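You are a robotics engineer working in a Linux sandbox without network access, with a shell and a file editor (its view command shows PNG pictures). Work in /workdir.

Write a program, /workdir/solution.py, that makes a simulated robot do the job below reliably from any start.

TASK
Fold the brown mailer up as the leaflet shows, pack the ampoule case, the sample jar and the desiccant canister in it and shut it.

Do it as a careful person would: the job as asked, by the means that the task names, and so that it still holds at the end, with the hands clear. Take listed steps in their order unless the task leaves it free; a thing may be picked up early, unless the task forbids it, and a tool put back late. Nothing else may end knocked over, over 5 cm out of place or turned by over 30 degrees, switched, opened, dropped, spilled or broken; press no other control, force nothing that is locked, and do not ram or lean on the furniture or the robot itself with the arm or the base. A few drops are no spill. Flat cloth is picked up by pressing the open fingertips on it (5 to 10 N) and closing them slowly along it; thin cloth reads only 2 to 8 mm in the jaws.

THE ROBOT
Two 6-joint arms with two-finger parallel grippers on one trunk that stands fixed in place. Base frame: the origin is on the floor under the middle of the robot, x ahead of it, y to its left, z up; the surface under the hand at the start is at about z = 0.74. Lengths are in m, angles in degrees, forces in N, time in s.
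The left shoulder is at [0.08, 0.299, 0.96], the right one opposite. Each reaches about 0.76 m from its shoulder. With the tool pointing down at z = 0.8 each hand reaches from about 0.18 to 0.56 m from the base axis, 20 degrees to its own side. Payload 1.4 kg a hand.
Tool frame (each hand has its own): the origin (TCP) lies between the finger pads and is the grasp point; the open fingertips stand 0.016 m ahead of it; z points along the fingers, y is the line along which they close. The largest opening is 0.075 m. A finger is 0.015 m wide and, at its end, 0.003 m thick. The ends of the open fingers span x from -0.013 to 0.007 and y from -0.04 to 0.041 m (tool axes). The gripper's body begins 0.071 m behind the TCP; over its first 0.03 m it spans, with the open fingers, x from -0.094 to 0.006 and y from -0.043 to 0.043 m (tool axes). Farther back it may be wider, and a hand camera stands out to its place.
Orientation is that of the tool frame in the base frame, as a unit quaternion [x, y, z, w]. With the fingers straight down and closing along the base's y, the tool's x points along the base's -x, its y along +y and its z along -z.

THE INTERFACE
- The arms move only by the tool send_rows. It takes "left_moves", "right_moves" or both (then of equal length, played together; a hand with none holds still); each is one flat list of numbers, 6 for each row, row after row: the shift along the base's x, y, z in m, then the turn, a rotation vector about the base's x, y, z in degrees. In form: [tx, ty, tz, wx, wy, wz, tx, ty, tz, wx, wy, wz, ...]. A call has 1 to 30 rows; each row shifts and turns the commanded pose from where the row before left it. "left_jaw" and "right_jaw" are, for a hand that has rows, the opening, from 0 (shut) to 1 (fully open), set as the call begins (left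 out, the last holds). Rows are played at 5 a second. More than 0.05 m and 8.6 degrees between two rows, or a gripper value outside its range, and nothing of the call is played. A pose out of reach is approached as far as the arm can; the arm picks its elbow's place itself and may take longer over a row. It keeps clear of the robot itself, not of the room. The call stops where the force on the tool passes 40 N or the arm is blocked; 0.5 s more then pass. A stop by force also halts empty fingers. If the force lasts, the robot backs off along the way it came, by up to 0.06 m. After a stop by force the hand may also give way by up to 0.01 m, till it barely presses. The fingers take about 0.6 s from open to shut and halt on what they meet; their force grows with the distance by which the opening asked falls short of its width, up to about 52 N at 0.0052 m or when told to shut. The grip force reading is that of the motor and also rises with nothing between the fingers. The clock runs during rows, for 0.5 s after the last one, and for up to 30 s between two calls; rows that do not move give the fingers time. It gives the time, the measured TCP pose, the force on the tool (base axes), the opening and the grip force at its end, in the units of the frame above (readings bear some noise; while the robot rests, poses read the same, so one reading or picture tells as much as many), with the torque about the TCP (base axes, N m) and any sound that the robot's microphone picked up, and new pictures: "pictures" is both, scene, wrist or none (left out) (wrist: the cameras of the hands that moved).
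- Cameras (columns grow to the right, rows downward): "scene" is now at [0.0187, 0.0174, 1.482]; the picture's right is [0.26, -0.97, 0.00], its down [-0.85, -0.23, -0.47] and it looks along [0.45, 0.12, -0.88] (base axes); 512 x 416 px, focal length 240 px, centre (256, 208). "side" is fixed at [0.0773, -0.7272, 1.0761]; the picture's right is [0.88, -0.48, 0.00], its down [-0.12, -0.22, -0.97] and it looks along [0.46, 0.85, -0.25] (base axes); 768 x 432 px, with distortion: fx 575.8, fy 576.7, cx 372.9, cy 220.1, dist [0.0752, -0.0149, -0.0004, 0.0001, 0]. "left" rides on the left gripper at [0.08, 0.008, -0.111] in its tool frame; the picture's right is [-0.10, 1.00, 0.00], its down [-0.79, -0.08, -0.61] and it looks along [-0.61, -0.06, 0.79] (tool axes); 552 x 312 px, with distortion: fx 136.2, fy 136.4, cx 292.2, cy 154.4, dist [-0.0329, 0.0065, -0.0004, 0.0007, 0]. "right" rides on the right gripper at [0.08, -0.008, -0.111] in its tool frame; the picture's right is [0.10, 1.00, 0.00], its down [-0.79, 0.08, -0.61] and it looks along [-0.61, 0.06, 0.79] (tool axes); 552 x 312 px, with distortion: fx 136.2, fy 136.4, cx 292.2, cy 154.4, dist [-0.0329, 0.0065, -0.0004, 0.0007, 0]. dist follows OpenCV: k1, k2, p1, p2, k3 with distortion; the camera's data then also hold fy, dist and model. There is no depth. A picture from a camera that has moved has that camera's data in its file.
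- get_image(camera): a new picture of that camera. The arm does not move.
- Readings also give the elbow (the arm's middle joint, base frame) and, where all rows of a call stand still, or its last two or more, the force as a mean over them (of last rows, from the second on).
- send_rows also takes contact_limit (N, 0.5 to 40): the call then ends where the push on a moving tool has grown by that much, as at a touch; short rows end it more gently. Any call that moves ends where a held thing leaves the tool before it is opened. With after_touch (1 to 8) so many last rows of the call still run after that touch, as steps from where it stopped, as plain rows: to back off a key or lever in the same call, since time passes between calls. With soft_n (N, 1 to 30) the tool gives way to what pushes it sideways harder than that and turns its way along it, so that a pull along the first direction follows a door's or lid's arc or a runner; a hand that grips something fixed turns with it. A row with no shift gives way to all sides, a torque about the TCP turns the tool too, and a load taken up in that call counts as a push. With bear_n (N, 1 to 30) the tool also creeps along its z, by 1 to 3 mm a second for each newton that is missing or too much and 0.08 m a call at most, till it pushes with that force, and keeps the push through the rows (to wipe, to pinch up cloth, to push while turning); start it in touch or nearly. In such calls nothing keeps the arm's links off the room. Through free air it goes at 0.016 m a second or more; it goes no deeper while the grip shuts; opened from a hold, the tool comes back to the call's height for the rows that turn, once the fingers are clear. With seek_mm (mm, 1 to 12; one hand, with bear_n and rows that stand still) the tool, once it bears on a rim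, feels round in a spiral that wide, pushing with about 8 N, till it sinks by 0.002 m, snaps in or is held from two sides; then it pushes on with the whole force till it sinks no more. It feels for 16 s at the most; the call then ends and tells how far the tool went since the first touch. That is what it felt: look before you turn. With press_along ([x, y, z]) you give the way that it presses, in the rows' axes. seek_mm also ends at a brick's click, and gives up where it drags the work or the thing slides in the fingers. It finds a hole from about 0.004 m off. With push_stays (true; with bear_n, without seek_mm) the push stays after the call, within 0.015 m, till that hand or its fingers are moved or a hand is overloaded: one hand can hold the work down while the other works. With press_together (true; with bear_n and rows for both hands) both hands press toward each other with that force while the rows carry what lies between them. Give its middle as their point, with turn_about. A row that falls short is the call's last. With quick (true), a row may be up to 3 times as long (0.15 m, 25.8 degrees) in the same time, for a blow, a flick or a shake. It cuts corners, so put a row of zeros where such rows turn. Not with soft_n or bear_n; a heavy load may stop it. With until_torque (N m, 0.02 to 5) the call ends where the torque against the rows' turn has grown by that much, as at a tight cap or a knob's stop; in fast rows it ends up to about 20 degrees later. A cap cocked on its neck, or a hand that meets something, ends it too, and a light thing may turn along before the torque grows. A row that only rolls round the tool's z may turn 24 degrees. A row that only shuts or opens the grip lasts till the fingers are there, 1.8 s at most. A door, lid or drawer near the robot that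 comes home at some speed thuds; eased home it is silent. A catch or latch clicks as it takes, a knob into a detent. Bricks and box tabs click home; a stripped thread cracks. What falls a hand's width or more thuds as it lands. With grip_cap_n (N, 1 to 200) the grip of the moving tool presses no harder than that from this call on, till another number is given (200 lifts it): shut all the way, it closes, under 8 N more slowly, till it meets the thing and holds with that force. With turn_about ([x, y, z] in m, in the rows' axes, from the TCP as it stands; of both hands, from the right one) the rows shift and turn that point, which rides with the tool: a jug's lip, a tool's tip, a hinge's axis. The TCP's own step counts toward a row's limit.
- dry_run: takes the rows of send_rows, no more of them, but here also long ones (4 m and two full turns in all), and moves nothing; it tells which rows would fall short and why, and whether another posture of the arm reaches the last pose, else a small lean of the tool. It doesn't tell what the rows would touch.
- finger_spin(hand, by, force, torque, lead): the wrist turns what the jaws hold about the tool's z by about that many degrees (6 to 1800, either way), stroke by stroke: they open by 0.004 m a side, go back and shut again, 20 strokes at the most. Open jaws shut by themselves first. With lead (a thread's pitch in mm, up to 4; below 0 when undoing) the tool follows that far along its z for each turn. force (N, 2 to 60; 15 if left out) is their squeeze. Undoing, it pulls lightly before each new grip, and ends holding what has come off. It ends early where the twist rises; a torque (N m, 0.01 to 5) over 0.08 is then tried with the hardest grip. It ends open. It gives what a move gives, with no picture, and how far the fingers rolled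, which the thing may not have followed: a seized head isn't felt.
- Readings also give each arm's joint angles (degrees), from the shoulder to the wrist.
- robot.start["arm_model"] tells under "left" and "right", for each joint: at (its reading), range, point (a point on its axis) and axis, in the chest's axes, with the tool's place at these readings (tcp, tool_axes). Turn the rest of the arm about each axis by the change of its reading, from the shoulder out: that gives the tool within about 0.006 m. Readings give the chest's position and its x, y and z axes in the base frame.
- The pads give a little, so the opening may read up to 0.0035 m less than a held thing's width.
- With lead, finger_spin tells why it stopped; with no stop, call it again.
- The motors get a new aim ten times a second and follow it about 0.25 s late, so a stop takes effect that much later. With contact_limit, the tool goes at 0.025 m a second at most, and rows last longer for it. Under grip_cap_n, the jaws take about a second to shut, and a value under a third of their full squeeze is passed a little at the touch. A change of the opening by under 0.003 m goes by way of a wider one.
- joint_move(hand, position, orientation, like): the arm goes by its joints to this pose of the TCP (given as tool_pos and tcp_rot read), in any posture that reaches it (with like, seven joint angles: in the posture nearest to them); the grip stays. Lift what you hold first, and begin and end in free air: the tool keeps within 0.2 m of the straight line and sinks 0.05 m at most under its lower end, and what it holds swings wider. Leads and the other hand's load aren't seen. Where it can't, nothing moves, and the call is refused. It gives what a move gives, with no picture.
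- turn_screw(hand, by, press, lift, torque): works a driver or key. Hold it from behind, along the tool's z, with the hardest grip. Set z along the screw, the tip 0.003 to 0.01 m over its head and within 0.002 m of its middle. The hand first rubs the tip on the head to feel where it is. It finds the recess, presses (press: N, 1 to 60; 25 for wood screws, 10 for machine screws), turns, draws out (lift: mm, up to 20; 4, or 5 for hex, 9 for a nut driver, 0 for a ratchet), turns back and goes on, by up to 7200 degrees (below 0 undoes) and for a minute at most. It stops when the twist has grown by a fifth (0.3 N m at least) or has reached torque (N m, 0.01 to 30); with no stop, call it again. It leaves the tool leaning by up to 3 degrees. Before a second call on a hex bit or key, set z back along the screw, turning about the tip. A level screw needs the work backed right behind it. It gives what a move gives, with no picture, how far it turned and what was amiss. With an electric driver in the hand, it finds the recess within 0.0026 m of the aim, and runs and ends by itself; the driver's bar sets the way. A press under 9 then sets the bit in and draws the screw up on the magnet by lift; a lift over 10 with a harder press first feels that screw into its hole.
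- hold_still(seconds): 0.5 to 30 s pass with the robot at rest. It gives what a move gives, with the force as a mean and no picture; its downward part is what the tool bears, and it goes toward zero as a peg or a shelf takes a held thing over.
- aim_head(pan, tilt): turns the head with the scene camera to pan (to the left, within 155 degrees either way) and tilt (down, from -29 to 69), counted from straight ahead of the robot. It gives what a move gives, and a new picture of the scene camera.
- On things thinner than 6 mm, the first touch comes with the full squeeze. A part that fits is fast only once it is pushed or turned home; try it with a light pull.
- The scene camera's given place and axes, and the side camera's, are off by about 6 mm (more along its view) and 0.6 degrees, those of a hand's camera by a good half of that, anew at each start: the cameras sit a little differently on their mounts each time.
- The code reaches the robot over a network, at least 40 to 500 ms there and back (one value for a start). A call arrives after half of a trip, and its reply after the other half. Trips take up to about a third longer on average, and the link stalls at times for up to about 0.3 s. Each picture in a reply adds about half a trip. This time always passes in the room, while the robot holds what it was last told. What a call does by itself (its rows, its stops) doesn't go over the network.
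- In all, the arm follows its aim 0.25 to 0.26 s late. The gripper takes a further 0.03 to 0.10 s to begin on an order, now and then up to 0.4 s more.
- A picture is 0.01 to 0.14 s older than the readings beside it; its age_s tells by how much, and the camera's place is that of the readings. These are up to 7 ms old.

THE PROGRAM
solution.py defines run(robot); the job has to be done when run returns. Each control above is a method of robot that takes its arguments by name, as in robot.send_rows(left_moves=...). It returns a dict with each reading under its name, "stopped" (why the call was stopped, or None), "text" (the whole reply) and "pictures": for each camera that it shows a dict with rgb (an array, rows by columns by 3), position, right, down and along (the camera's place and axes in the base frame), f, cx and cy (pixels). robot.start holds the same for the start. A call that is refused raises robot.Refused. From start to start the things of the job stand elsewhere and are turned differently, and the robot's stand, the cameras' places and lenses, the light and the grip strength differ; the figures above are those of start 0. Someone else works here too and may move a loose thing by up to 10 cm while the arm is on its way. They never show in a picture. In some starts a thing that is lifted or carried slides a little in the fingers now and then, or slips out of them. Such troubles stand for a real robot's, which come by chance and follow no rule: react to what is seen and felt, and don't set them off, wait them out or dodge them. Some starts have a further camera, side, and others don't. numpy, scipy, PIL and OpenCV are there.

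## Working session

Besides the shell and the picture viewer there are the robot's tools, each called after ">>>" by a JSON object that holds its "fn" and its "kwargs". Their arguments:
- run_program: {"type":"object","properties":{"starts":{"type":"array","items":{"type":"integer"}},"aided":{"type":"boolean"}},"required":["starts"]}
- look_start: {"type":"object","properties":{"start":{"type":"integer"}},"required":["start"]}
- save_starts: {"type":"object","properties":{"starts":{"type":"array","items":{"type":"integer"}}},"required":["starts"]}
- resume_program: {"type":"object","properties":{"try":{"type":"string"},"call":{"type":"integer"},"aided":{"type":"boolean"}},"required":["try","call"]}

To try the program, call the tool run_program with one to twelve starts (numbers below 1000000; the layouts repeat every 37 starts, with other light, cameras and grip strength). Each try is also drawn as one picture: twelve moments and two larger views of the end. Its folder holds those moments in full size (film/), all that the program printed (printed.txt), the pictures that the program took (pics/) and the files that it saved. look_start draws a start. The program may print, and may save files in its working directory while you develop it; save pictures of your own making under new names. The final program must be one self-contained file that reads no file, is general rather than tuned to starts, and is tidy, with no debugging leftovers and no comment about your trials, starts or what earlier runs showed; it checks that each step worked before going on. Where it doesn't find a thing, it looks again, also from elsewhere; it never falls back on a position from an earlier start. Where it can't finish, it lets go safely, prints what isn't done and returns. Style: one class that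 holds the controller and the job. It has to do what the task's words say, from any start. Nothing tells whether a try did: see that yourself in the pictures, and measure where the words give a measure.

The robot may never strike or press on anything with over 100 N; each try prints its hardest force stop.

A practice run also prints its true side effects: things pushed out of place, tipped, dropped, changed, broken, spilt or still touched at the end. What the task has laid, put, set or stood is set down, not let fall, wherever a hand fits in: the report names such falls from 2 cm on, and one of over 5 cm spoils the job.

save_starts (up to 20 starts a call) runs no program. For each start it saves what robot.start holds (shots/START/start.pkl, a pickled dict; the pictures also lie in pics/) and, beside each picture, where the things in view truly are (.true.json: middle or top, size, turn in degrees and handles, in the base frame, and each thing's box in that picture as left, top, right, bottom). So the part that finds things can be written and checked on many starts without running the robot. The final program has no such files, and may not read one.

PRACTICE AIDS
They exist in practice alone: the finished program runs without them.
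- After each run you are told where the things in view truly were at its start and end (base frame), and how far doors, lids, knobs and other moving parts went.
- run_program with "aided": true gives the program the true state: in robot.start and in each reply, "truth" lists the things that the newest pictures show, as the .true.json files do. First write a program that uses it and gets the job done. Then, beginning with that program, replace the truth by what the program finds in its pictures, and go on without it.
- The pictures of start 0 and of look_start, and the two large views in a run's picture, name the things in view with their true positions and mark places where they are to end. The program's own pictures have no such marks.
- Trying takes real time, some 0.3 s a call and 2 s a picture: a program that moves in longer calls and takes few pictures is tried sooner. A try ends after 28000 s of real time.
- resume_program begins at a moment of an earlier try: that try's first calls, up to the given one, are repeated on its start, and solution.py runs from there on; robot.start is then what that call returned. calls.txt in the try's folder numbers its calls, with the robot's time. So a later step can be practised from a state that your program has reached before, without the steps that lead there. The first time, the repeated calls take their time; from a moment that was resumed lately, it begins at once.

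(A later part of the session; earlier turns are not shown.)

>>> {"fn": "run_program", "kwargs": {"starts": [48,50,52,53,54,55,56,57,58,59,60,61], "aided": true}}

```text
start 48: the program ran to its end; ended at 976 s after 415 calls; force stops 1, the hardest at 40 N; side effects: none; picture: runs/078_start48/film.png
truly, at the start (base frame, m): brown mailer middle [0.493, 0.22, 0.741], turned 87.0 degrees; ampoule case middle [0.337, -0.191, 0.749], turned -145.0 degrees; brown mailer inside top [0.489, 0.22, 0.743], turned 87.0 degrees; sample jar middle [0.397, 0.416, 0.752], turned -22.0 degrees; desiccant canister middle [0.269, 0.424, 0.748], turned 21.0 degrees; brown mailer left lid wing middle [0.322, 0.126, 0.741], turned to 0.0 degrees (shut 90.0, open 0.0); brown mailer tuck flap middle [0.251, 0.233, 0.741], turned to -0.0 degrees (shut 90.0, open 0.0); brown mailer right lid wing middle [0.334, 0.332, 0.741], turned to 0.0 degrees (shut 90.0, open 0.0); brown mailer lid middle [0.328, 0.229, 0.741], turned to -0.0 degrees (shut 90.0, open 0.0); brown mailer left back ear middle [0.405, 0.111, 0.741], turned to 0.0 degrees (shut 90.0, open 0.0); brown mailer right back ear middle [0.418, 0.338, 0.741], turned to 0.0 degrees (shut 90.0, open 0.0); brown mailer back wall middle [0.41, 0.224, 0.741], turned to -0.0 degrees (shut 90.0, open 0.0); brown mailer left inner wall middle [0.482, 0.033, 0.741], turned to 0.0 degrees (shut 90.0, open 0.0); brown mailer left wall top middle [0.484, 0.065, 0.741], turned to 0.0 degrees (shut 90.0, open 0.0); brown mailer left outer wall middle [0.486, 0.097, 0.741], turned to -0.0 degrees (shut 90.0, open 0.0); brown mailer right outer wall middle [0.5, 0.342, 0.741], turned to -0.0 degrees (shut 90.0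, open 0.0)
truly, at the end (base frame, m): brown mailer middle [0.442, 0.059, 0.741], turned -91.0 degrees; ampoule case middle [0.439, 0.019, 0.752], turned 179.0 degrees; brown mailer inside top [0.446, 0.059, 0.743], turned -91.0 degrees; sample jar middle [0.454, 0.096, 0.755], turned -68.0 degrees; desiccant canister middle [0.42, 0.069, 0.751], turned -67.0 degrees; brown mailer left wall top middle [0.443, 0.149, 0.8], turned to 85.9 degrees (shut 90.0, open 0.0); brown mailer left front ear middle [0.413, 0.149, 0.769], turned to 89.5 degrees (shut 90.0, open 0.0); brown mailer left outer wall middle [0.443, 0.152, 0.771], turned to 89.5 degrees (shut 90.0, open 0.0); brown mailer left inner wall middle [0.443, 0.145, 0.772], turned to 93.3 degrees (shut 90.0, open 0.0); brown mailer left lid wing middle [0.451, 0.138, 0.776], turned to 97.3 degrees (shut 90.0, open 0.0); brown mailer left back ear middle [0.476, 0.148, 0.771], turned to 89.4 degrees (shut 90.0, open 0.0); hose plug middle [0.39, -0.455, 0.747], turned -180.0 degrees; brown mailer lid middle [0.449, 0.059, 0.797], turned to 98.2 degrees (shut 90.0, open 0.0); hose plug middle [0.345, -0.495, 0.747], turned -180.0 degrees; brown mailer front wall middle [0.388, 0.06, 0.77], turned to 89.7 degrees (shut 90.0, open 0.0); brown mailer tuck flap middle [0.394, 0.06, 0.769], turned to 80.5 degrees (shut 90.0, open 0.0)
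truly, parts that move: brown mailer left lid wing turns from 90 (shut) to 0 (open) degrees: 0 at the start, 0 to 172 on the way, 97.3 at the end; brown mailer tuck flap turns from 90 (shut) to 0 (open) degrees: -0 at the start, -1.3 to 116.5 on the way, 80.5 at the end; brown mailer right lid wing turns from 90 (shut) to 0 (open) degrees: 0 at the start, 0 to 172 on the way, 98.4 at the end; brown mailer lid turns from 90 (shut) to 0 (open) degrees: -0 at the start, -85 to 98.3 on the way, 98.2 at the end; brown mailer left back ear turns from 90 (shut) to 0 (open) degrees: 0 at the start, -72.4 to 161.1 on the way, 89.4 at the end; brown mailer right back ear turns from 90 (shut) to 0 (open) degrees: 0 at the start, -72.4 to 172 on the way, 89.5 at the end; brown mailer back wall turns from 90 (shut) to 0 (open) degrees: -0 at the start, -1.4 to 159.1 on the way, 84.3 at the end; brown mailer left inner wall turns from 90 (shut) to 0 (open) degrees: 0 at the start, 0 to 108.3 on the way, 93.3 at the end
The mailer is folded, packed and shut.

start 50: the program ran to its end; ended at 1096 s after 440 calls; force stops 0; side effects: none; picture: runs/078_start50/film.png
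truly, at the start (base frame, m): brown mailer middle [0.383, -0.077, 0.741], turned 37.0 degrees; ampoule case middle [0.382, -0.33, 0.749], turned 64.0 degrees; brown mailer inside top [0.381, -0.074, 0.743], turned 37.0 degrees; sample jar middle [0.456, 0.255, 0.752], turned 12.0 degrees; desiccant canister middle [0.369, 0.293, 0.748], turned 107.0 degrees; brown mailer left front ear middle [0.341, -0.21, 0.741], turned to -0.0 degrees (shut 90.0, open 0.0); brown mailer left outer wall middle [0.285, -0.151, 0.741], turned to -0.0 degrees (shut 90.0, open 0.0); brown mailer right lid wing middle [0.366, 0.117, 0.741], turned to 0.0 degrees (shut 90.0, open 0.0); brown mailer front wall middle [0.433, -0.143, 0.741], turned to 0.0 degrees (shut 90.0, open 0.0); brown mailer left wall top middle [0.259, -0.17, 0.741], turned to 0.0 degrees (shut 90.0, open 0.0); brown mailer left inner wall middle [0.234, -0.189, 0.741], turned to 0.0 degrees (shut 90.0, open 0.0); brown mailer tuck flap middle [0.237, 0.116, 0.741], turned to -0.0 degrees (shut 90.0, open 0.0); brown mailer lid middle [0.284, 0.054, 0.741], turned to -0.0 degrees (shut 90.0, open 0.0); brown mailer left back ear middle [0.243, -0.08, 0.741], turned to 0.0 degrees (shut 90.0, open 0.0); brown mailer right back ear middle [0.424, 0.057, 0.741], turned to 0.0 degrees (shut 90.0, open 0.0); brown mailer back wall middle [0.333, -0.011, 0.741], turned to -0.0 degrees (shut 90.0, open 0.0)
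truly, at the end (base frame, m): brown mailer middle [0.441, 0.055, 0.741], turned -89.0 degrees; ampoule case middle [0.441, 0.014, 0.752], turned 2.0 degrees; brown mailer inside top [0.445, 0.055, 0.743], turned -89.0 degrees; sample jar middle [0.457, 0.092, 0.755], turned 22.0 degrees; desiccant canister middle [0.42, 0.063, 0.751], turned 112.0 degrees; brown mailer left wall top middle [0.439, 0.145, 0.799], turned to 91.0 degrees (shut 90.0, open 0.0); brown mailer left front ear middle [0.408, 0.144, 0.769], turned to 89.5 degrees (shut 90.0, open 0.0); brown mailer left outer wall middle [0.439, 0.148, 0.771], turned to 89.5 degrees (shut 90.0, open 0.0); brown mailer left inner wall middle [0.439, 0.141, 0.771], turned to 88.3 degrees (shut 90.0, open 0.0); brown mailer left lid wing middle [0.446, 0.134, 0.776], turned to 98.1 degrees (shut 90.0, open 0.0); brown mailer left back ear middle [0.471, 0.145, 0.771], turned to 89.4 degrees (shut 90.0, open 0.0); hose plug middle [0.39, -0.455, 0.747], turned -180.0 degrees; hose plug middle [0.345, -0.495, 0.747], turned -180.0 degrees; brown mailer lid middle [0.447, 0.055, 0.797], turned to 97.4 degrees (shut 90.0, open 0.0); brown mailer front wall middle [0.386, 0.053, 0.77], turned to 89.7 degrees (shut 90.0, open 0.0); brown mailer right wall top middle [0.443, -0.036, 0.799], turned to 93.4 degrees (shut 90.0, open 0.0)
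truly, parts that move: brown mailer left front ear turns from 90 (shut) to 0 (open) degrees: -0 at the start, -75.5 to 166.3 on the way, 89.5 at the end; brown mailer left outer wall turns from 90 (shut) to 0 (open) degrees: -0 at the start, -0 to 90.5 on the way, 89.5 at the end; brown mailer right lid wing turns from 90 (shut) to 0 (open) degrees: 0 at the start, 0 to 172 on the way, 98.6 at the end; brown mailer front wall turns from 90 (shut) to 0 (open) degrees: 0 at the start, 0 to 160.1 on the way, 89.7 at the end; brown mailer left wall top turns from 90 (shut) to 0 (open) degrees: 0 at the start, -0.1 to 98.9 on the way, 91 at the end; brown mailer left inner wall turns from 90 (shut) to 0 (open) degrees: 0 at the start, -0.1 to 111.6 on the way, 88.3 at the end; brown mailer tuck flap turns from 90 (shut) to 0 (open) degrees: -0 at the start, -1.5 to 116.4 on the way, 81.5 at the end; brown mailer lid turns from 90 (shut) to 0 (open) degrees: -0 at the start, -84.3 to 97.5 on the way, 97.4 at the end
The mailer is folded, packed and shut.

start 52: the program ran to its end; ended at 1010 s after 379 calls; force stops 0; side effects: none; picture: runs/078_start52/film.png
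truly, at the start (base frame, m): brown mailer middle [0.435, -0.046, 0.741], turned -61.0 degrees; ampoule case middle [0.359, -0.277, 0.749], turned 141.0 degrees; brown mailer inside top [0.439, -0.044, 0.743], turned -61.0 degrees; sample jar middle [0.333, 0.205, 0.752], turned 14.0 degrees; desiccant canister middle [0.427, 0.316, 0.748], turned 52.0 degrees; brown mailer left inner wall middle [0.344, 0.117, 0.741], turned to 0.0 degrees (shut 90.0, open 0.0); brown mailer right front ear middle [0.42, -0.185, 0.741], turned to -0.0 degrees (shut 90.0, open 0.0); brown mailer front wall middle [0.363, -0.087, 0.741], turned to 0.0 degrees (shut 90.0, open 0.0); brown mailer left wall top middle [0.36, 0.089, 0.741], turned to 0.0 degrees (shut 90.0, open 0.0); brown mailer left outer wall middle [0.375, 0.061, 0.741], turned to -0.0 degrees (shut 90.0, open 0.0); brown mailer left back ear middle [0.451, 0.093, 0.741], turned to 0.0 degrees (shut 90.0, open 0.0); brown mailer right outer wall middle [0.495, -0.153, 0.741], turned to -0.0 degrees (shut 90.0, open 0.0); brown mailer right wall top middle [0.511, -0.181, 0.741], turned to 0.0 degrees (shut 90.0, open 0.0); brown mailer left front ear middle [0.309, 0.013, 0.741], turned to -0.0 degrees (shut 90.0, open 0.0); brown mailer right inner wall middle [0.527, -0.209, 0.741], turned to 0.0 degrees (shut 90.0, open 0.0); brown mailer left lid wing middle [0.529, 0.125, 0.741], turned to 0.0 degrees (shut 90.0, open 0.0)
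truly, at the end (base frame, m): brown mailer middle [0.442, 0.051, 0.741], turned -90.0 degrees; ampoule case middle [0.441, 0.008, 0.752], turned 179.0 degrees; brown mailer inside top [0.446, 0.051, 0.743], turned -90.0 degrees; sample jar middle [0.459, 0.083, 0.755], turned 33.0 degrees; desiccant canister middle [0.425, 0.055, 0.751], turned 50.0 degrees; brown mailer left wall top middle [0.443, 0.141, 0.799], turned to 93.1 degrees (shut 90.0, open 0.0); brown mailer left front ear middle [0.412, 0.141, 0.77], turned to 89.5 degrees (shut 90.0, open 0.0); brown mailer left outer wall middle [0.443, 0.144, 0.771], turned to 89.5 degrees (shut 90.0, open 0.0); brown mailer left inner wall middle [0.443, 0.137, 0.771], turned to 86.2 degrees (shut 90.0, open 0.0); brown mailer left lid wing middle [0.449, 0.129, 0.776], turned to 98.4 degrees (shut 90.0, open 0.0); brown mailer left back ear middle [0.475, 0.14, 0.771], turned to 89.6 degrees (shut 90.0, open 0.0); hose plug middle [0.44, -0.455, 0.747], turned -180.0 degrees; brown mailer lid middle [0.449, 0.051, 0.797], turned to 97.2 degrees (shut 90.0, open 0.0); brown mailer front wall middle [0.388, 0.051, 0.77], turned to 89.0 degrees (shut 90.0, open 0.0); hose plug middle [0.395, -0.495, 0.747], turned -180.0 degrees; brown mailer tuck flap middle [0.394, 0.051, 0.769], turned to 81.6 degrees (shut 90.0, open 0.0)
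truly, parts that move: brown mailer left inner wall turns from 90 (shut) to 0 (open) degrees: 0 at the start, -0.1 to 110.7 on the way, 86.2 at the end; brown mailer right front ear turns from 90 (shut) to 0 (open) degrees: -0 at the start, -75.6 to 145.9 on the way, 89.5 at the end; brown mailer front wall turns from 90 (shut) to 0 (open) degrees: 0 at the start, 0 to 160.1 on the way, 89 at the end; brown mailer left wall top turns from 90 (shut) to 0 (open) degrees: 0 at the start, -0.1 to 99.4 on the way, 93.1 at the end; brown mailer left outer wall turns from 90 (shut) to 0 (open) degrees: -0 at the start, -0 to 90.5 on the way, 89.5 at the end; brown mailer left back ear turns from 90 (shut) to 0 (open) degrees: 0 at the start, -76.6 to 165.7 on the way, 89.6 at the end; brown mailer right outer wall turns from 90 (shut) to 0 (open) degrees: -0 at the start, -0.1 to 90.4 on the way, 89.6 at the end; brown mailer right wall top turns from 90 (shut) to 0 (open) degrees: 0 at the start, -0.1 to 99.4 on the way, 80.9 at the end
The mailer is folded, packed and shut.

start 53: the program ran to its end; ended at 1045 s after 401 calls; force stops 1, the hardest at 40 N; side effects: none; picture: runs/078_start53/film.png
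truly, at the start (base frame, m): brown mailer middle [0.558, 0.219, 0.741], turned 33.0 degrees; ampoule case middle [0.374, -0.132, 0.749], turned -56.0 degrees; brown mailer inside top [0.556, 0.223, 0.743], turned 33.0 degrees; sample jar middle [0.386, 0.519, 0.752], turned -30.0 degrees; desiccant canister middle [0.637, 0.405, 0.748], turned 83.0 degrees; brown mailer left lid wing middle [0.381, 0.3, 0.741], turned to 0.0 degrees (shut 90.0, open 0.0); brown mailer left back ear middle [0.418, 0.225, 0.741], turned to 0.0 degrees (shut 90.0, open 0.0); brown mailer left inner wall middle [0.402, 0.117, 0.741], turned to 0.0 degrees (shut 90.0, open 0.0); brown mailer tuck flap middle [0.424, 0.422, 0.741], turned to -0.0 degrees (shut 90.0, open 0.0); brown mailer lid middle [0.467, 0.357, 0.741], turned to -0.0 degrees (shut 90.0, open 0.0); brown mailer left wall top middle [0.429, 0.134, 0.741], turned to 0.0 degrees (shut 90.0, open 0.0); brown mailer left outer wall middle [0.456, 0.152, 0.741], turned to -0.0 degrees (shut 90.0, open 0.0); brown mailer back wall middle [0.512, 0.289, 0.741], turned to -0.0 degrees (shut 90.0, open 0.0); brown mailer left front ear middle [0.508, 0.089, 0.741], turned to -0.0 degrees (shut 90.0, open 0.0); brown mailer right lid wing middle [0.553, 0.414, 0.741], turned to 0.0 degrees (shut 90.0, open 0.0); brown mailer right back ear middle [0.608, 0.35, 0.741], turned to 0.0 degrees (shut 90.0, open 0.0)
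truly, at the end (base frame, m): brown mailer middle [0.442, 0.057, 0.741], turned -88.0 degrees; ampoule case middle [0.439, 0.017, 0.752], turned -179.0 degrees; brown mailer inside top [0.446, 0.057, 0.743], turned -88.0 degrees; sample jar middle [0.458, 0.093, 0.755], turned -153.0 degrees; desiccant canister middle [0.421, 0.067, 0.751], turned 105.0 degrees; brown mailer left wall top middle [0.44, 0.147, 0.8], turned to 81.6 degrees (shut 90.0, open 0.0); brown mailer left front ear middle [0.409, 0.146, 0.769], turned to 89.5 degrees (shut 90.0, open 0.0); brown mailer left outer wall middle [0.44, 0.151, 0.771], turned to 89.6 degrees (shut 90.0, open 0.0); brown mailer left inner wall middle [0.44, 0.143, 0.772], turned to 97.6 degrees (shut 90.0, open 0.0); brown mailer left lid wing middle [0.447, 0.136, 0.776], turned to 98.5 degrees (shut 90.0, open 0.0); brown mailer left back ear middle [0.473, 0.148, 0.771], turned to 89.7 degrees (shut 90.0, open 0.0); hose plug middle [0.445, -0.395, 0.747], turned -180.0 degrees; hose plug middle [0.4, -0.44, 0.747], turned -180.0 degrees; hose plug middle [0.49, -0.355, 0.747], turned -180.0 degrees; hose plug middle [0.355, -0.475, 0.747], turned -180.0 degrees; brown mailer lid middle [0.449, 0.057, 0.797], turned to 98.0 degrees (shut 90.0, open 0.0)
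truly, parts that move: brown mailer left lid wing turns from 90 (shut) to 0 (open) degrees: 0 at the start, 0 to 172 on the way, 98.5 at the end; brown mailer left back ear turns from 90 (shut) to 0 (open) degrees: 0 at the start, -73.9 to 162.5 on the way, 89.7 at the end; brown mailer left inner wall turns from 90 (shut) to 0 (open) degrees: 0 at the start, 0 to 110.6 on the way, 97.6 at the end; brown mailer tuck flap turns from 90 (shut) to 0 (open) degrees: -0 at the start, -2.8 to 116.5 on the way, 80.8 at the end; brown mailer lid turns from 90 (shut) to 0 (open) degrees: -0 at the start, -89.7 to 98 on the way, 98 at the end; brown mailer left wall top turns from 90 (shut) to 0 (open) degrees: 0 at the start, -0.1 to 99.2 on the way, 81.6 at the end; brown mailer left outer wall turns from 90 (shut) to 0 (open) degrees: -0 at the start, -0.1 to 90.5 on the way, 89.6 at the end; brown mailer back wall turns from 90 (shut) to 0 (open) degrees: -0 at the start, -1.5 to 159.6 on the way, 84.5 at the end
Setback with laying out the blank: stopped in row 24 (right hand): the force on the tool passed its limit at 40 N (the readings are from after the stop); the commanded pose is now the measured one
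The mailer is folded, packed and shut.

start 54: the program ran to its end; ended at 939 s after 389 calls; force stops 0; side effects: none; picture: runs/078_start54/film.png
truly, at the start (base frame, m): brown mailer middle [0.358, 0.028, 0.741], turned -103.0 degrees; ampoule case middle [0.257, -0.258, 0.749], turned 16.0 degrees; brown mailer inside top [0.362, 0.027, 0.743], turned -103.0 degrees; sample jar middle [0.269, 0.287, 0.752], turned -170.0 degrees; desiccant canister middle [0.415, 0.32, 0.748], turned -20.0 degrees; brown mailer right front ear middle [0.253, -0.065, 0.741], turned to -0.0 degrees (shut 90.0, open 0.0); brown mailer right outer wall middle [0.331, -0.092, 0.741], turned to -0.0 degrees (shut 90.0, open 0.0); brown mailer right wall top middle [0.323, -0.123, 0.741], turned to 0.0 degrees (shut 90.0, open 0.0); brown mailer left inner wall middle [0.399, 0.21, 0.741], turned to 0.0 degrees (shut 90.0, open 0.0); brown mailer right inner wall middle [0.316, -0.154, 0.741], turned to 0.0 degrees (shut 90.0, open 0.0); brown mailer left wall top middle [0.392, 0.179, 0.741], turned to 0.0 degrees (shut 90.0, open 0.0); brown mailer left front ear middle [0.304, 0.157, 0.741], turned to -0.0 degrees (shut 90.0, open 0.0); brown mailer front wall middle [0.277, 0.046, 0.741], turned to 0.0 degrees (shut 90.0, open 0.0); brown mailer left outer wall middle [0.385, 0.147, 0.741], turned to -0.0 degrees (shut 90.0, open 0.0); brown mailer right back ear middle [0.412, -0.101, 0.741], turned to 0.0 degrees (shut 90.0, open 0.0); brown mailer back wall middle [0.439, 0.009, 0.741], turned to -0.0 degrees (shut 90.0, open 0.0)
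truly, at the end (base frame, m): brown mailer middle [0.44, 0.058, 0.741], turned -87.0 degrees; ampoule case middle [0.443, 0.017, 0.752], turned 3.0 degrees; brown mailer inside top [0.444, 0.058, 0.743], turned -87.0 degrees; sample jar middle [0.461, 0.094, 0.755], turned -101.0 degrees; desiccant canister middle [0.418, 0.063, 0.751], turned -20.0 degrees; brown mailer left wall top middle [0.435, 0.148, 0.8], turned to 82.9 degrees (shut 90.0, open 0.0); brown mailer left front ear middle [0.405, 0.147, 0.769], turned to 89.5 degrees (shut 90.0, open 0.0); brown mailer left outer wall middle [0.435, 0.152, 0.771], turned to 89.5 degrees (shut 90.0, open 0.0); brown mailer left inner wall middle [0.435, 0.145, 0.772], turned to 96.3 degrees (shut 90.0, open 0.0); brown mailer left lid wing middle [0.441, 0.137, 0.776], turned to 98.2 degrees (shut 90.0, open 0.0); brown mailer left back ear middle [0.467, 0.15, 0.77], turned to 89.6 degrees (shut 90.0, open 0.0); hose plug middle [0.39, -0.455, 0.747], turned -180.0 degrees; brown mailer lid middle [0.445, 0.058, 0.797], turned to 95.8 degrees (shut 90.0, open 0.0); hose plug middle [0.345, -0.495, 0.747], turned -180.0 degrees; brown mailer front wall middle [0.386, 0.055, 0.77], turned to 90.3 degrees (shut 90.0, open 0.0); brown mailer tuck flap middle [0.391, 0.056, 0.769], turned to 83.3 degrees (shut 90.0, open 0.0)
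truly, parts that move: brown mailer right front ear turns from 90 (shut) to 0 (open) degrees: -0 at the start, -75.2 to 155.2 on the way, 89.5 at the end; brown mailer right outer wall turns from 90 (shut) to 0 (open) degrees: -0 at the start, -4.4 to 90.4 on the way, 89.5 at the end; brown mailer right wall top turns from 90 (shut) to 0 (open) degrees: 0 at the start, 0 to 99.3 on the way, 93.3 at the end; brown mailer left inner wall turns from 90 (shut) to 0 (open) degrees: 0 at the start, -0.1 to 110.9 on the way, 96.3 at the end; brown mailer right inner wall turns from 90 (shut) to 0 (open) degrees: 0 at the start, 0 to 107.3 on the way, 86 at the end; brown mailer left wall top turns from 90 (shut) to 0 (open) degrees: 0 at the start, 0 to 99.2 on the way, 82.9 at the end; brown mailer left front ear turns from 90 (shut) to 0 (open) degrees: -0 at the start, -75.2 to 161.8 on the way, 89.5 at the end; brown mailer front wall turns from 90 (shut) to 0 (open) degrees: 0 at the start, 0 to 160 on the way, 90.3 at the end
The mailer is folded, packed and shut.

start 55: the program ran to its end; ended at 946 s after 399 calls; force stops 1, the hardest at 40 N; side effects: none; picture: runs/078_start55/film.png
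truly, at the start (base frame, m): brown mailer middle [0.378, 0.115, 0.741], turned -114.0 degrees; ampoule case middle [0.394, -0.197, 0.749], turned -147.0 degrees; brown mailer inside top [0.382, 0.113, 0.743], turned -114.0 degrees; sample jar middle [0.322, 0.361, 0.752], turned 52.0 degrees; desiccant canister middle [0.596, 0.23, 0.748], turned 110.0 degrees; brown mailer right inner wall middle [0.302, -0.055, 0.741], turned to 0.0 degrees (shut 90.0, open 0.0); brown mailer right wall top middle [0.315, -0.026, 0.741], turned to 0.0 degrees (shut 90.0, open 0.0); brown mailer right outer wall middle [0.328, 0.003, 0.741], turned to -0.0 degrees (shut 90.0, open 0.0); brown mailer right front ear middle [0.257, 0.045, 0.741], turned to -0.0 degrees (shut 90.0, open 0.0); brown mailer left front ear middle [0.35, 0.252, 0.741], turned to -0.0 degrees (shut 90.0, open 0.0); brown mailer right back ear middle [0.406, -0.022, 0.741], turned to 0.0 degrees (shut 90.0, open 0.0); brown mailer front wall middle [0.302, 0.149, 0.741], turned to 0.0 degrees (shut 90.0, open 0.0); brown mailer left outer wall middle [0.428, 0.227, 0.741], turned to -0.0 degrees (shut 90.0, open 0.0); brown mailer left wall top middle [0.441, 0.256, 0.741], turned to 0.0 degrees (shut 90.0, open 0.0); brown mailer left inner wall middle [0.454, 0.285, 0.741], turned to 0.0 degrees (shut 90.0, open 0.0); brown mailer right lid wing middle [0.486, -0.047, 0.741], turned to 0.0 degrees (shut 90.0, open 0.0)
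truly, at the end (base frame, m): brown mailer middle [0.448, 0.056, 0.741], turned -91.0 degrees; ampoule case middle [0.448, 0.014, 0.752], turned 178.0 degrees; brown mailer inside top [0.452, 0.056, 0.743], turned -91.0 degrees; sample jar middle [0.466, 0.092, 0.755], turned 38.0 degrees; desiccant canister middle [0.427, 0.065, 0.751], turned 111.0 degrees; brown mailer left wall top middle [0.45, 0.146, 0.799], turned to 93.1 degrees (shut 90.0, open 0.0); brown mailer left front ear middle [0.419, 0.147, 0.769], turned to 89.5 degrees (shut 90.0, open 0.0); hose plug middle [0.39, -0.405, 0.747], turned -180.0 degrees; brown mailer left outer wall middle [0.45, 0.15, 0.771], turned to 89.5 degrees (shut 90.0, open 0.0); hose plug middle [0.345, -0.445, 0.747], turned -180.0 degrees; brown mailer left inner wall middle [0.45, 0.142, 0.771], turned to 86.2 degrees (shut 90.0, open 0.0); brown mailer left lid wing middle [0.456, 0.135, 0.776], turned to 97.9 degrees (shut 90.0, open 0.0); brown mailer left back ear middle [0.482, 0.146, 0.771], turned to 89.4 degrees (shut 90.0, open 0.0); hose plug middle [0.3, -0.49, 0.747], turned -180.0 degrees; brown mailer lid middle [0.454, 0.056, 0.797], turned to 96.3 degrees (shut 90.0, open 0.0); brown mailer front wall middle [0.394, 0.057, 0.77], turned to 89.7 degrees (shut 90.0, open 0.0)
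truly, parts that move: brown mailer right inner wall turns from 90 (shut) to 0 (open) degrees: 0 at the start, 0 to 110.8 on the way, 97.4 at the end; brown mailer right wall top turns from 90 (shut) to 0 (open) degrees: 0 at the start, 0 to 99.3 on the way, 81.8 at the end; brown mailer right outer wall turns from 90 (shut) to 0 (open) degrees: -0 at the start, -0 to 90.4 on the way, 89.6 at the end; brown mailer right front ear turns from 90 (shut) to 0 (open) degrees: -0 at the start, -75.5 to 151.9 on the way, 89.5 at the end; brown mailer left front ear turns from 90 (shut) to 0 (open) degrees: -0 at the start, -75.5 to 160.4 on the way, 89.5 at the end; brown mailer right back ear turns from 90 (shut) to 0 (open) degrees: 0 at the start, -75.1 to 167.5 on the way, 89.5 at the end; brown mailer front wall turns from 90 (shut) to 0 (open) degrees: 0 at the start, 0 to 160.1 on the way, 89.7 at the end; brown mailer left outer wall turns from 90 (shut) to 0 (open) degrees: -0 at the start, -0 to 90.5 on the way, 89.5 at the end
Setback with the right side: stopped in row 1 (left hand): the force on the tool passed its limit at 40 N (the readings are from after the stop); the commanded pose is now the measured one
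Setback with packing the desiccant canister: the desiccant canister has moved
The mailer is folded, packed and shut.

start 56: the program ran to its end; ended at 1045 s after 402 calls; force stops 0; side effects: none; picture: runs/078_start56/film.png
truly, at the start (base frame, m): brown mailer middle [0.394, 0.014, 0.741], turned -43.0 degrees; ampoule case middle [0.412, -0.241, 0.749], turned 162.0 degrees; brown mailer inside top [0.397, 0.017, 0.743], turned -43.0 degrees; sample jar middle [0.438, 0.32, 0.752], turned 54.0 degrees; desiccant canister middle [0.374, 0.232, 0.748], turned 72.0 degrees; brown mailer left back ear middle [0.367, 0.151, 0.741], turned to 0.0 degrees (shut 90.0, open 0.0); brown mailer front wall middle [0.338, -0.047, 0.741], turned to 0.0 degrees (shut 90.0, open 0.0); brown mailer left lid wing middle [0.432, 0.205, 0.741], turned to 0.0 degrees (shut 90.0, open 0.0); brown mailer left wall top middle [0.281, 0.119, 0.741], turned to 0.0 degrees (shut 90.0, open 0.0); brown mailer left inner wall middle [0.258, 0.141, 0.741], turned to 0.0 degrees (shut 90.0, open 0.0); brown mailer left outer wall middle [0.305, 0.097, 0.741], turned to -0.0 degrees (shut 90.0, open 0.0); brown mailer right front ear middle [0.422, -0.123, 0.741], turned to -0.0 degrees (shut 90.0, open 0.0); brown mailer left front ear middle [0.256, 0.032, 0.741], turned to -0.0 degrees (shut 90.0, open 0.0); brown mailer back wall middle [0.451, 0.075, 0.741], turned to -0.0 degrees (shut 90.0, open 0.0); brown mailer lid middle [0.507, 0.134, 0.741], turned to -0.0 degrees (shut 90.0, open 0.0); brown mailer right outer wall middle [0.484, -0.07, 0.741], turned to -0.0 degrees (shut 90.0, open 0.0)
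truly, at the end (base frame, m): brown mailer middle [0.434, 0.055, 0.741], turned -88.0 degrees; ampoule case middle [0.435, 0.012, 0.752], turned -178.0 degrees; brown mailer inside top [0.438, 0.055, 0.743], turned -88.0 degrees; sample jar middle [0.446, 0.088, 0.755], turned 58.0 degrees; desiccant canister middle [0.413, 0.061, 0.751], turned 86.0 degrees; brown mailer left wall top middle [0.43, 0.145, 0.799], turned to 93.1 degrees (shut 90.0, open 0.0); brown mailer left front ear middle [0.4, 0.144, 0.769], turned to 89.5 degrees (shut 90.0, open 0.0); hose plug middle [0.39, -0.405, 0.747], turned -180.0 degrees; brown mailer left outer wall middle [0.43, 0.149, 0.771], turned to 89.5 degrees (shut 90.0, open 0.0); brown mailer left inner wall middle [0.431, 0.141, 0.771], turned to 86.2 degrees (shut 90.0, open 0.0); brown mailer left lid wing middle [0.438, 0.134, 0.776], turned to 98.6 degrees (shut 90.0, open 0.0); hose plug middle [0.345, -0.445, 0.747], turned -180.0 degrees; brown mailer left back ear middle [0.463, 0.146, 0.771], turned to 89.4 degrees (shut 90.0, open 0.0); hose plug middle [0.3, -0.49, 0.747], turned -180.0 degrees; brown mailer lid middle [0.44, 0.055, 0.797], turned to 97.5 degrees (shut 90.0, open 0.0); brown mailer front wall middle [0.38, 0.053, 0.77], turned to 90.0 degrees (shut 90.0, open 0.0)
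truly, parts that move: brown mailer left back ear turns from 90 (shut) to 0 (open) degrees: 0 at the start, -77.4 to 159.8 on the way, 89.4 at the end; brown mailer front wall turns from 90 (shut) to 0 (open) degrees: 0 at the start, 0 to 160.3 on the way, 90 at the end; brown mailer left lid wing turns from 90 (shut) to 0 (open) degrees: 0 at the start, 0 to 172 on the way, 98.6 at the end; brown mailer left wall top turns from 90 (shut) to 0 (open) degrees: 0 at the start, -0.1 to 99.2 on the way, 93.1 at the end; brown mailer left inner wall turns from 90 (shut) to 0 (open) degrees: 0 at the start, -0.2 to 110.6 on the way, 86.2 at the end; brown mailer left outer wall turns from 90 (shut) to 0 (open) degrees: -0 at the start, -0 to 90.5 on the way, 89.5 at the end; brown mailer right front ear turns from 90 (shut) to 0 (open) degrees: -0 at the start, -76.2 to 152 on the way, 89.5 at the end; brown mailer left front ear turns from 90 (shut) to 0 (open) degrees: -0 at the start, -76.2 to 159.2 on the way, 89.5 at the end
Setback with the front wall: stopped in row 4 (right hand): the arm was blocked; the commanded pose is now the measured one
The mailer is folded, packed and shut.

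start 57: the program ran to its end; ended at 1098 s after 431 calls; force stops 1, the hardest at 40 N; side effects: none; picture: runs/078_start57/film.png
truly, at the start (base frame, m): brown mailer middle [0.408, 0.095, 0.741], turned -66.0 degrees; ampoule case middle [0.518, -0.224, 0.749], turned -59.0 degrees; brown mailer inside top [0.412, 0.096, 0.743], turned -66.0 degrees; sample jar middle [0.49, 0.396, 0.752], turned 55.0 degrees; desiccant canister middle [0.419, 0.429, 0.748], turned -14.0 degrees; brown mailer left inner wall middle [0.333, 0.265, 0.741], turned to 0.0 degrees (shut 90.0, open 0.0); brown mailer left wall top middle [0.346, 0.236, 0.741], turned to 0.0 degrees (shut 90.0, open 0.0); brown mailer front wall middle [0.332, 0.061, 0.741], turned to 0.0 degrees (shut 90.0, open 0.0); brown mailer left outer wall middle [0.359, 0.207, 0.741], turned to -0.0 degrees (shut 90.0, open 0.0); brown mailer left front ear middle [0.287, 0.166, 0.741], turned to -0.0 degrees (shut 90.0, open 0.0); brown mailer right front ear middle [0.379, -0.042, 0.741], turned to -0.0 degrees (shut 90.0, open 0.0); brown mailer left back ear middle [0.437, 0.231, 0.741], turned to 0.0 degrees (shut 90.0, open 0.0); brown mailer right outer wall middle [0.457, -0.018, 0.741], turned to -0.0 degrees (shut 90.0, open 0.0); brown mailer right wall top middle [0.47, -0.047, 0.741], turned to 0.0 degrees (shut 90.0, open 0.0); brown mailer left lid wing middle [0.517, 0.256, 0.741], turned to 0.0 degrees (shut 90.0, open 0.0); brown mailer right inner wall middle [0.483, -0.076, 0.741], turned to 0.0 degrees (shut 90.0, open 0.0)
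truly, at the end (base frame, m): brown mailer middle [0.433, 0.051, 0.741], turned -88.0 degrees; ampoule case middle [0.434, 0.008, 0.752], turned 3.0 degrees; brown mailer inside top [0.437, 0.051, 0.743], turned -88.0 degrees; sample jar middle [0.445, 0.086, 0.755], turned 47.0 degrees; desiccant canister middle [0.405, 0.058, 0.751], turned -90.0 degrees; brown mailer left wall top middle [0.429, 0.141, 0.799], turned to 93.1 degrees (shut 90.0, open 0.0); brown mailer left front ear middle [0.399, 0.14, 0.769], turned to 89.5 degrees (shut 90.0, open 0.0); brown mailer left outer wall middle [0.429, 0.145, 0.771], turned to 89.5 degrees (shut 90.0, open 0.0); brown mailer left inner wall middle [0.43, 0.138, 0.771], turned to 86.2 degrees (shut 90.0, open 0.0); brown mailer left lid wing middle [0.436, 0.13, 0.776], turned to 98.7 degrees (shut 90.0, open 0.0); brown mailer left back ear middle [0.462, 0.143, 0.771], turned to 89.4 degrees (shut 90.0, open 0.0); brown mailer lid middle [0.439, 0.051, 0.797], turned to 96.9 degrees (shut 90.0, open 0.0); hose plug middle [0.44, -0.455, 0.747], turned -180.0 degrees; brown mailer front wall middle [0.379, 0.049, 0.77], turned to 90.1 degrees (shut 90.0, open 0.0); brown mailer tuck flap middle [0.384, 0.049, 0.769], turned to 82.0 degrees (shut 90.0, open 0.0); hose plug middle [0.395, -0.495, 0.747], turned -180.0 degrees
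truly, parts that move: brown mailer left inner wall turns from 90 (shut) to 0 (open) degrees: 0 at the start, 0 to 110.2 on the way, 86.2 at the end; brown mailer left wall top turns from 90 (shut) to 0 (open) degrees: 0 at the start, 0 to 99.3 on the way, 93.1 at the end; brown mailer front wall turns from 90 (shut) to 0 (open) degrees: 0 at the start, 0 to 160.5 on the way, 90.1 at the end; brown mailer left outer wall turns from 90 (shut) to 0 (open) degrees: -0 at the start, -0 to 90.5 on the way, 89.5 at the end; brown mailer left front ear turns from 90 (shut) to 0 (open) degrees: -0 at the start, -76.9 to 160.1 on the way, 89.5 at the end; brown mailer right front ear turns from 90 (shut) to 0 (open) degrees: -0 at the start, -76.9 to 153.5 on the way, 89.5 at the end; brown mailer left back ear turns from 90 (shut) to 0 (open) degrees: 0 at the start, -75 to 158.3 on the way, 89.4 at the end; brown mailer right outer wall turns from 90 (shut) to 0 (open) degrees: -0 at the start, -0 to 90.4 on the way, 89.6 at the end
Setback with the right side: stopped in row 1 (left hand): the force on the tool passed its limit at 40 N (the readings are from after the stop); the commanded pose is now the measured one
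The mailer is folded, packed and shut.

start 58: the program ran to its end; ended at 921 s after 387 calls; force stops 1, the hardest at 40 N; side effects: none; picture: runs/078_start58/film.png
truly, at the start (base frame, m): brown mailer middle [0.446, -0.065, 0.741], turned -1.0 degrees; ampoule case middle [0.42, -0.268, 0.749], turned 160.0 degrees; brown mailer inside top [0.446, -0.061, 0.743], turned -1.0 degrees; sample jar middle [0.44, 0.257, 0.752], turned 96.0 degrees; desiccant canister middle [0.299, 0.229, 0.748], turned 94.0 degrees; brown mailer left front ear middle [0.332, -0.146, 0.741], turned to -0.0 degrees (shut 90.0, open 0.0); brown mailer front wall middle [0.445, -0.148, 0.741], turned to 0.0 degrees (shut 90.0, open 0.0); brown mailer left outer wall middle [0.324, -0.064, 0.741], turned to -0.0 degrees (shut 90.0, open 0.0); brown mailer left wall top middle [0.291, -0.064, 0.741], turned to -0.0 degrees (shut 90.0, open 0.0); brown mailer left inner wall middle [0.26, -0.063, 0.741], turned to -0.0 degrees (shut 90.0, open 0.0); brown mailer left lid wing middle [0.345, 0.101, 0.741], turned to 0.0 degrees (shut 90.0, open 0.0); brown mailer left back ear middle [0.334, 0.017, 0.741], turned to 0.0 degrees (shut 90.0, open 0.0); brown mailer right front ear middle [0.559, -0.148, 0.741], turned to -0.0 degrees (shut 90.0, open 0.0); brown mailer back wall middle [0.447, 0.018, 0.741], turned to -0.0 degrees (shut 90.0, open 0.0); brown mailer right outer wall middle [0.569, -0.067, 0.741], turned to -0.0 degrees (shut 90.0, open 0.0); brown mailer lid middle [0.448, 0.099, 0.741], turned to -0.0 degrees (shut 90.0, open 0.0)
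truly, at the end (base frame, m): brown mailer middle [0.45, 0.058, 0.741], turned -92.0 degrees; ampoule case middle [0.45, 0.016, 0.752], turned 178.0 degrees; brown mailer inside top [0.454, 0.058, 0.743], turned -92.0 degrees; sample jar middle [0.474, 0.091, 0.755], turned 99.0 degrees; desiccant canister middle [0.433, 0.066, 0.751], turned 139.0 degrees; brown mailer left wall top middle [0.454, 0.148, 0.799], turned to 92.9 degrees (shut 90.0, open 0.0); brown mailer left front ear middle [0.423, 0.149, 0.769], turned to 89.5 degrees (shut 90.0, open 0.0); brown mailer left outer wall middle [0.454, 0.152, 0.771], turned to 89.5 degrees (shut 90.0, open 0.0); brown mailer left inner wall middle [0.453, 0.145, 0.771], turned to 86.4 degrees (shut 90.0, open 0.0); brown mailer left lid wing middle [0.459, 0.137, 0.776], turned to 98.4 degrees (shut 90.0, open 0.0); brown mailer left back ear middle [0.486, 0.147, 0.771], turned to 89.4 degrees (shut 90.0, open 0.0); hose plug middle [0.44, -0.455, 0.747], turned -180.0 degrees; brown mailer lid middle [0.456, 0.058, 0.797], turned to 96.7 degrees (shut 90.0, open 0.0); brown mailer front wall middle [0.396, 0.06, 0.77], turned to 89.8 degrees (shut 90.0, open 0.0); brown mailer tuck flap middle [0.402, 0.06, 0.769], turned to 82.2 degrees (shut 90.0, open 0.0); hose plug middle [0.395, -0.495, 0.747], turned -180.0 degrees
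truly, parts that move: brown mailer left front ear turns from 90 (shut) to 0 (open) degrees: -0 at the start, -75.4 to 160.3 on the way, 89.5 at the end; brown mailer front wall turns from 90 (shut) to 0 (open) degrees: 0 at the start, 0 to 160.1 on the way, 89.8 at the end; brown mailer left outer wall turns from 90 (shut) to 0 (open) degrees: -0 at the start, -0 to 90.5 on the way, 89.5 at the end; brown mailer left wall top turns from 90 (shut) to 0 (open) degrees: -0 at the start, -0 to 99.4 on the way, 92.9 at the end; brown mailer left inner wall turns from 90 (shut) to 0 (open) degrees: -0 at the start, -0 to 109.5 on the way, 86.4 at the end; brown mailer left lid wing turns from 90 (shut) to 0 (open) degrees: 0 at the start, 0 to 172 on the way, 98.4 at the end; brown mailer left back ear turns from 90 (shut) to 0 (open) degrees: 0 at the start, -75.5 to 152.8 on the way, 89.4 at the end; brown mailer right front ear turns from 90 (shut) to 0 (open) degrees: -0 at the start, -75.4 to 157.8 on the way, 89.5 at the end
The mailer is folded, packed and shut.

start 59: the program ran to its end; ended at 1126 s after 415 calls; force stops 1, the hardest at 40 N; side effects: none; picture: runs/078_start59/film.png
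truly, at the start (base frame, m): brown mailer middle [0.542, 0.031, 0.741], turned 22.0 degrees; ampoule case middle [0.551, -0.174, 0.749], turned 56.0 degrees; brown mailer inside top [0.54, 0.035, 0.743], turned 22.0 degrees; sample jar middle [0.437, 0.324, 0.752], turned -83.0 degrees; desiccant canister middle [0.519, 0.35, 0.748], turned 58.0 degrees; brown mailer left inner wall middle [0.369, -0.039, 0.741], turned to 0.0 degrees (shut 90.0, open 0.0); brown mailer tuck flap middle [0.45, 0.255, 0.741], turned to -0.0 degrees (shut 90.0, open 0.0); brown mailer left wall top middle [0.398, -0.027, 0.741], turned to -0.0 degrees (shut 90.0, open 0.0); brown mailer left lid wing middle [0.384, 0.145, 0.741], turned to 0.0 degrees (shut 90.0, open 0.0); brown mailer left outer wall middle [0.428, -0.015, 0.741], turned to -0.0 degrees (shut 90.0, open 0.0); brown mailer left back ear middle [0.406, 0.064, 0.741], turned to 0.0 degrees (shut 90.0, open 0.0); brown mailer lid middle [0.48, 0.183, 0.741], turned to -0.0 degrees (shut 90.0, open 0.0); brown mailer left front ear middle [0.467, -0.087, 0.741], turned to -0.0 degrees (shut 90.0, open 0.0); brown mailer back wall middle [0.51, 0.108, 0.741], turned to -0.0 degrees (shut 90.0, open 0.0); brown mailer right lid wing middle [0.575, 0.223, 0.741], turned to 0.0 degrees (shut 90.0, open 0.0); brown mailer front wall middle [0.573, -0.045, 0.741], turned to 0.0 degrees (shut 90.0, open 0.0)
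truly, at the end (base frame, m): brown mailer middle [0.448, 0.057, 0.741], turned -89.0 degrees; ampoule case middle [0.449, 0.015, 0.752], turned 1.0 degrees; brown mailer inside top [0.452, 0.057, 0.743], turned -89.0 degrees; sample jar middle [0.465, 0.092, 0.755], turned -85.0 degrees; desiccant canister middle [0.428, 0.065, 0.751], turned 51.0 degrees; brown mailer left wall top middle [0.447, 0.147, 0.799], turned to 93.1 degrees (shut 90.0, open 0.0); brown mailer left front ear middle [0.417, 0.147, 0.769], turned to 89.5 degrees (shut 90.0, open 0.0); brown mailer left outer wall middle [0.447, 0.15, 0.771], turned to 89.5 degrees (shut 90.0, open 0.0); brown mailer left inner wall middle [0.447, 0.143, 0.771], turned to 86.2 degrees (shut 90.0, open 0.0); brown mailer left lid wing middle [0.454, 0.135, 0.776], turned to 99.1 degrees (shut 90.0, open 0.0); brown mailer left back ear middle [0.48, 0.147, 0.771], turned to 89.6 degrees (shut 90.0, open 0.0); brown mailer lid middle [0.454, 0.057, 0.797], turned to 97.0 degrees (shut 90.0, open 0.0); brown mailer front wall middle [0.394, 0.056, 0.77], turned to 89.6 degrees (shut 90.0, open 0.0); brown mailer tuck flap middle [0.4, 0.056, 0.769], turned to 81.8 degrees (shut 90.0, open 0.0); brown mailer right wall top middle [0.449, -0.034, 0.8], turned to 80.8 degrees (shut 90.0, open 0.0); brown mailer right front ear middle [0.419, -0.034, 0.769], turned to 89.5 degrees (shut 90.0, open 0.0)
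truly, parts that move: brown mailer left inner wall turns from 90 (shut) to 0 (open) degrees: 0 at the start, -0.1 to 111.1 on the way, 86.2 at the end; brown mailer tuck flap turns from 90 (shut) to 0 (open) degrees: -0 at the start, -4 to 116.4 on the way, 81.8 at the end; brown mailer left wall top turns from 90 (shut) to 0 (open) degrees: -0 at the start, -0 to 99.3 on the way, 93.1 at the end; brown mailer left lid wing turns from 90 (shut) to 0 (open) degrees: 0 at the start, 0 to 172 on the way, 99.1 at the end; brown mailer left outer wall turns from 90 (shut) to 0 (open) degrees: -0 at the start, -0 to 90.5 on the way, 89.5 at the end; brown mailer left back ear turns from 90 (shut) to 0 (open) degrees: 0 at the start, -76.7 to 159.2 on the way, 89.6 at the end; brown mailer lid turns from 90 (shut) to 0 (open) degrees: -0 at the start, -90.6 to 97.1 on the way, 97 at the end; brown mailer left front ear turns from 90 (shut) to 0 (open) degrees: -0 at the start, -76.3 to 162.2 on the way, 89.5 at the end
Setback with packing the desiccant canister: the desiccant canister has moved
The mailer is folded, packed and shut.

start 60: the program ran to its end; ended at 1202 s after 427 calls; force stops 0; side effects: none; picture: runs/078_start60/film.png
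truly, at the start (base frame, m): brown mailer middle [0.423, 0.011, 0.741], turned -143.0 degrees; ampoule case middle [0.402, -0.285, 0.749], turned 38.0 degrees; brown mailer inside top [0.425, 0.008, 0.743], turned -143.0 degrees; sample jar middle [0.676, 0.238, 0.752], turned 163.0 degrees; desiccant canister middle [0.708, 0.101, 0.748], turned -58.0 degrees; brown mailer front wall middle [0.373, 0.078, 0.741], turned to -0.0 degrees (shut 90.0, open 0.0); brown mailer left front ear middle [0.465, 0.144, 0.741], turned to -0.0 degrees (shut 90.0, open 0.0); brown mailer right inner wall middle [0.273, -0.1, 0.741], turned to 0.0 degrees (shut 90.0, open 0.0); brown mailer right wall top middle [0.298, -0.081, 0.741], turned to 0.0 degrees (shut 90.0, open 0.0); brown mailer right back ear middle [0.38, -0.122, 0.741], turned to 0.0 degrees (shut 90.0, open 0.0); brown mailer right outer wall middle [0.324, -0.062, 0.741], turned to -0.0 degrees (shut 90.0, open 0.0); brown mailer right front ear middle [0.283, 0.009, 0.741], turned to -0.0 degrees (shut 90.0, open 0.0); brown mailer left outer wall middle [0.521, 0.084, 0.741], turned to -0.0 degrees (shut 90.0, open 0.0); brown mailer right lid wing middle [0.438, -0.183, 0.741], turned to 0.0 degrees (shut 90.0, open 0.0); brown mailer left wall top middle [0.547, 0.104, 0.741], turned to 0.0 degrees (shut 90.0, open 0.0); brown mailer left inner wall middle [0.573, 0.122, 0.741], turned to 0.0 degrees (shut 90.0, open 0.0)
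truly, at the end (base frame, m): brown mailer middle [0.452, -0.042, 0.741], turned -89.0 degrees; ampoule case middle [0.45, -0.078, 0.752], turned -1.0 degrees; brown mailer inside top [0.456, -0.042, 0.743], turned -89.0 degrees; sample jar middle [0.469, -0.004, 0.755], turned 171.0 degrees; desiccant canister middle [0.427, -0.031, 0.751], turned -36.0 degrees; brown mailer right wall top middle [0.453, -0.133, 0.8], turned to 86.7 degrees (shut 90.0, open 0.0); brown mailer right front ear middle [0.423, -0.133, 0.769], turned to 89.5 degrees (shut 90.0, open 0.0); brown mailer right outer wall middle [0.453, -0.136, 0.771], turned to 89.5 degrees (shut 90.0, open 0.0); brown mailer right inner wall middle [0.453, -0.129, 0.771], turned to 92.5 degrees (shut 90.0, open 0.0); brown mailer right lid wing middle [0.46, -0.121, 0.776], turned to 99.0 degrees (shut 90.0, open 0.0); brown mailer right back ear middle [0.486, -0.132, 0.771], turned to 89.6 degrees (shut 90.0, open 0.0); brown mailer left wall top middle [0.45, 0.048, 0.8], turned to 82.4 degrees (shut 90.0, open 0.0); hose plug middle [0.131, -0.421, 0.747], turned 135.0 degrees; brown mailer lid middle [0.459, -0.042, 0.797], turned to 97.8 degrees (shut 90.0, open 0.0); brown mailer front wall middle [0.398, -0.043, 0.77], turned to 89.9 degrees (shut 90.0, open 0.0); brown mailer tuck flap middle [0.404, -0.043, 0.769], turned to 80.9 degrees (shut 90.0, open 0.0)
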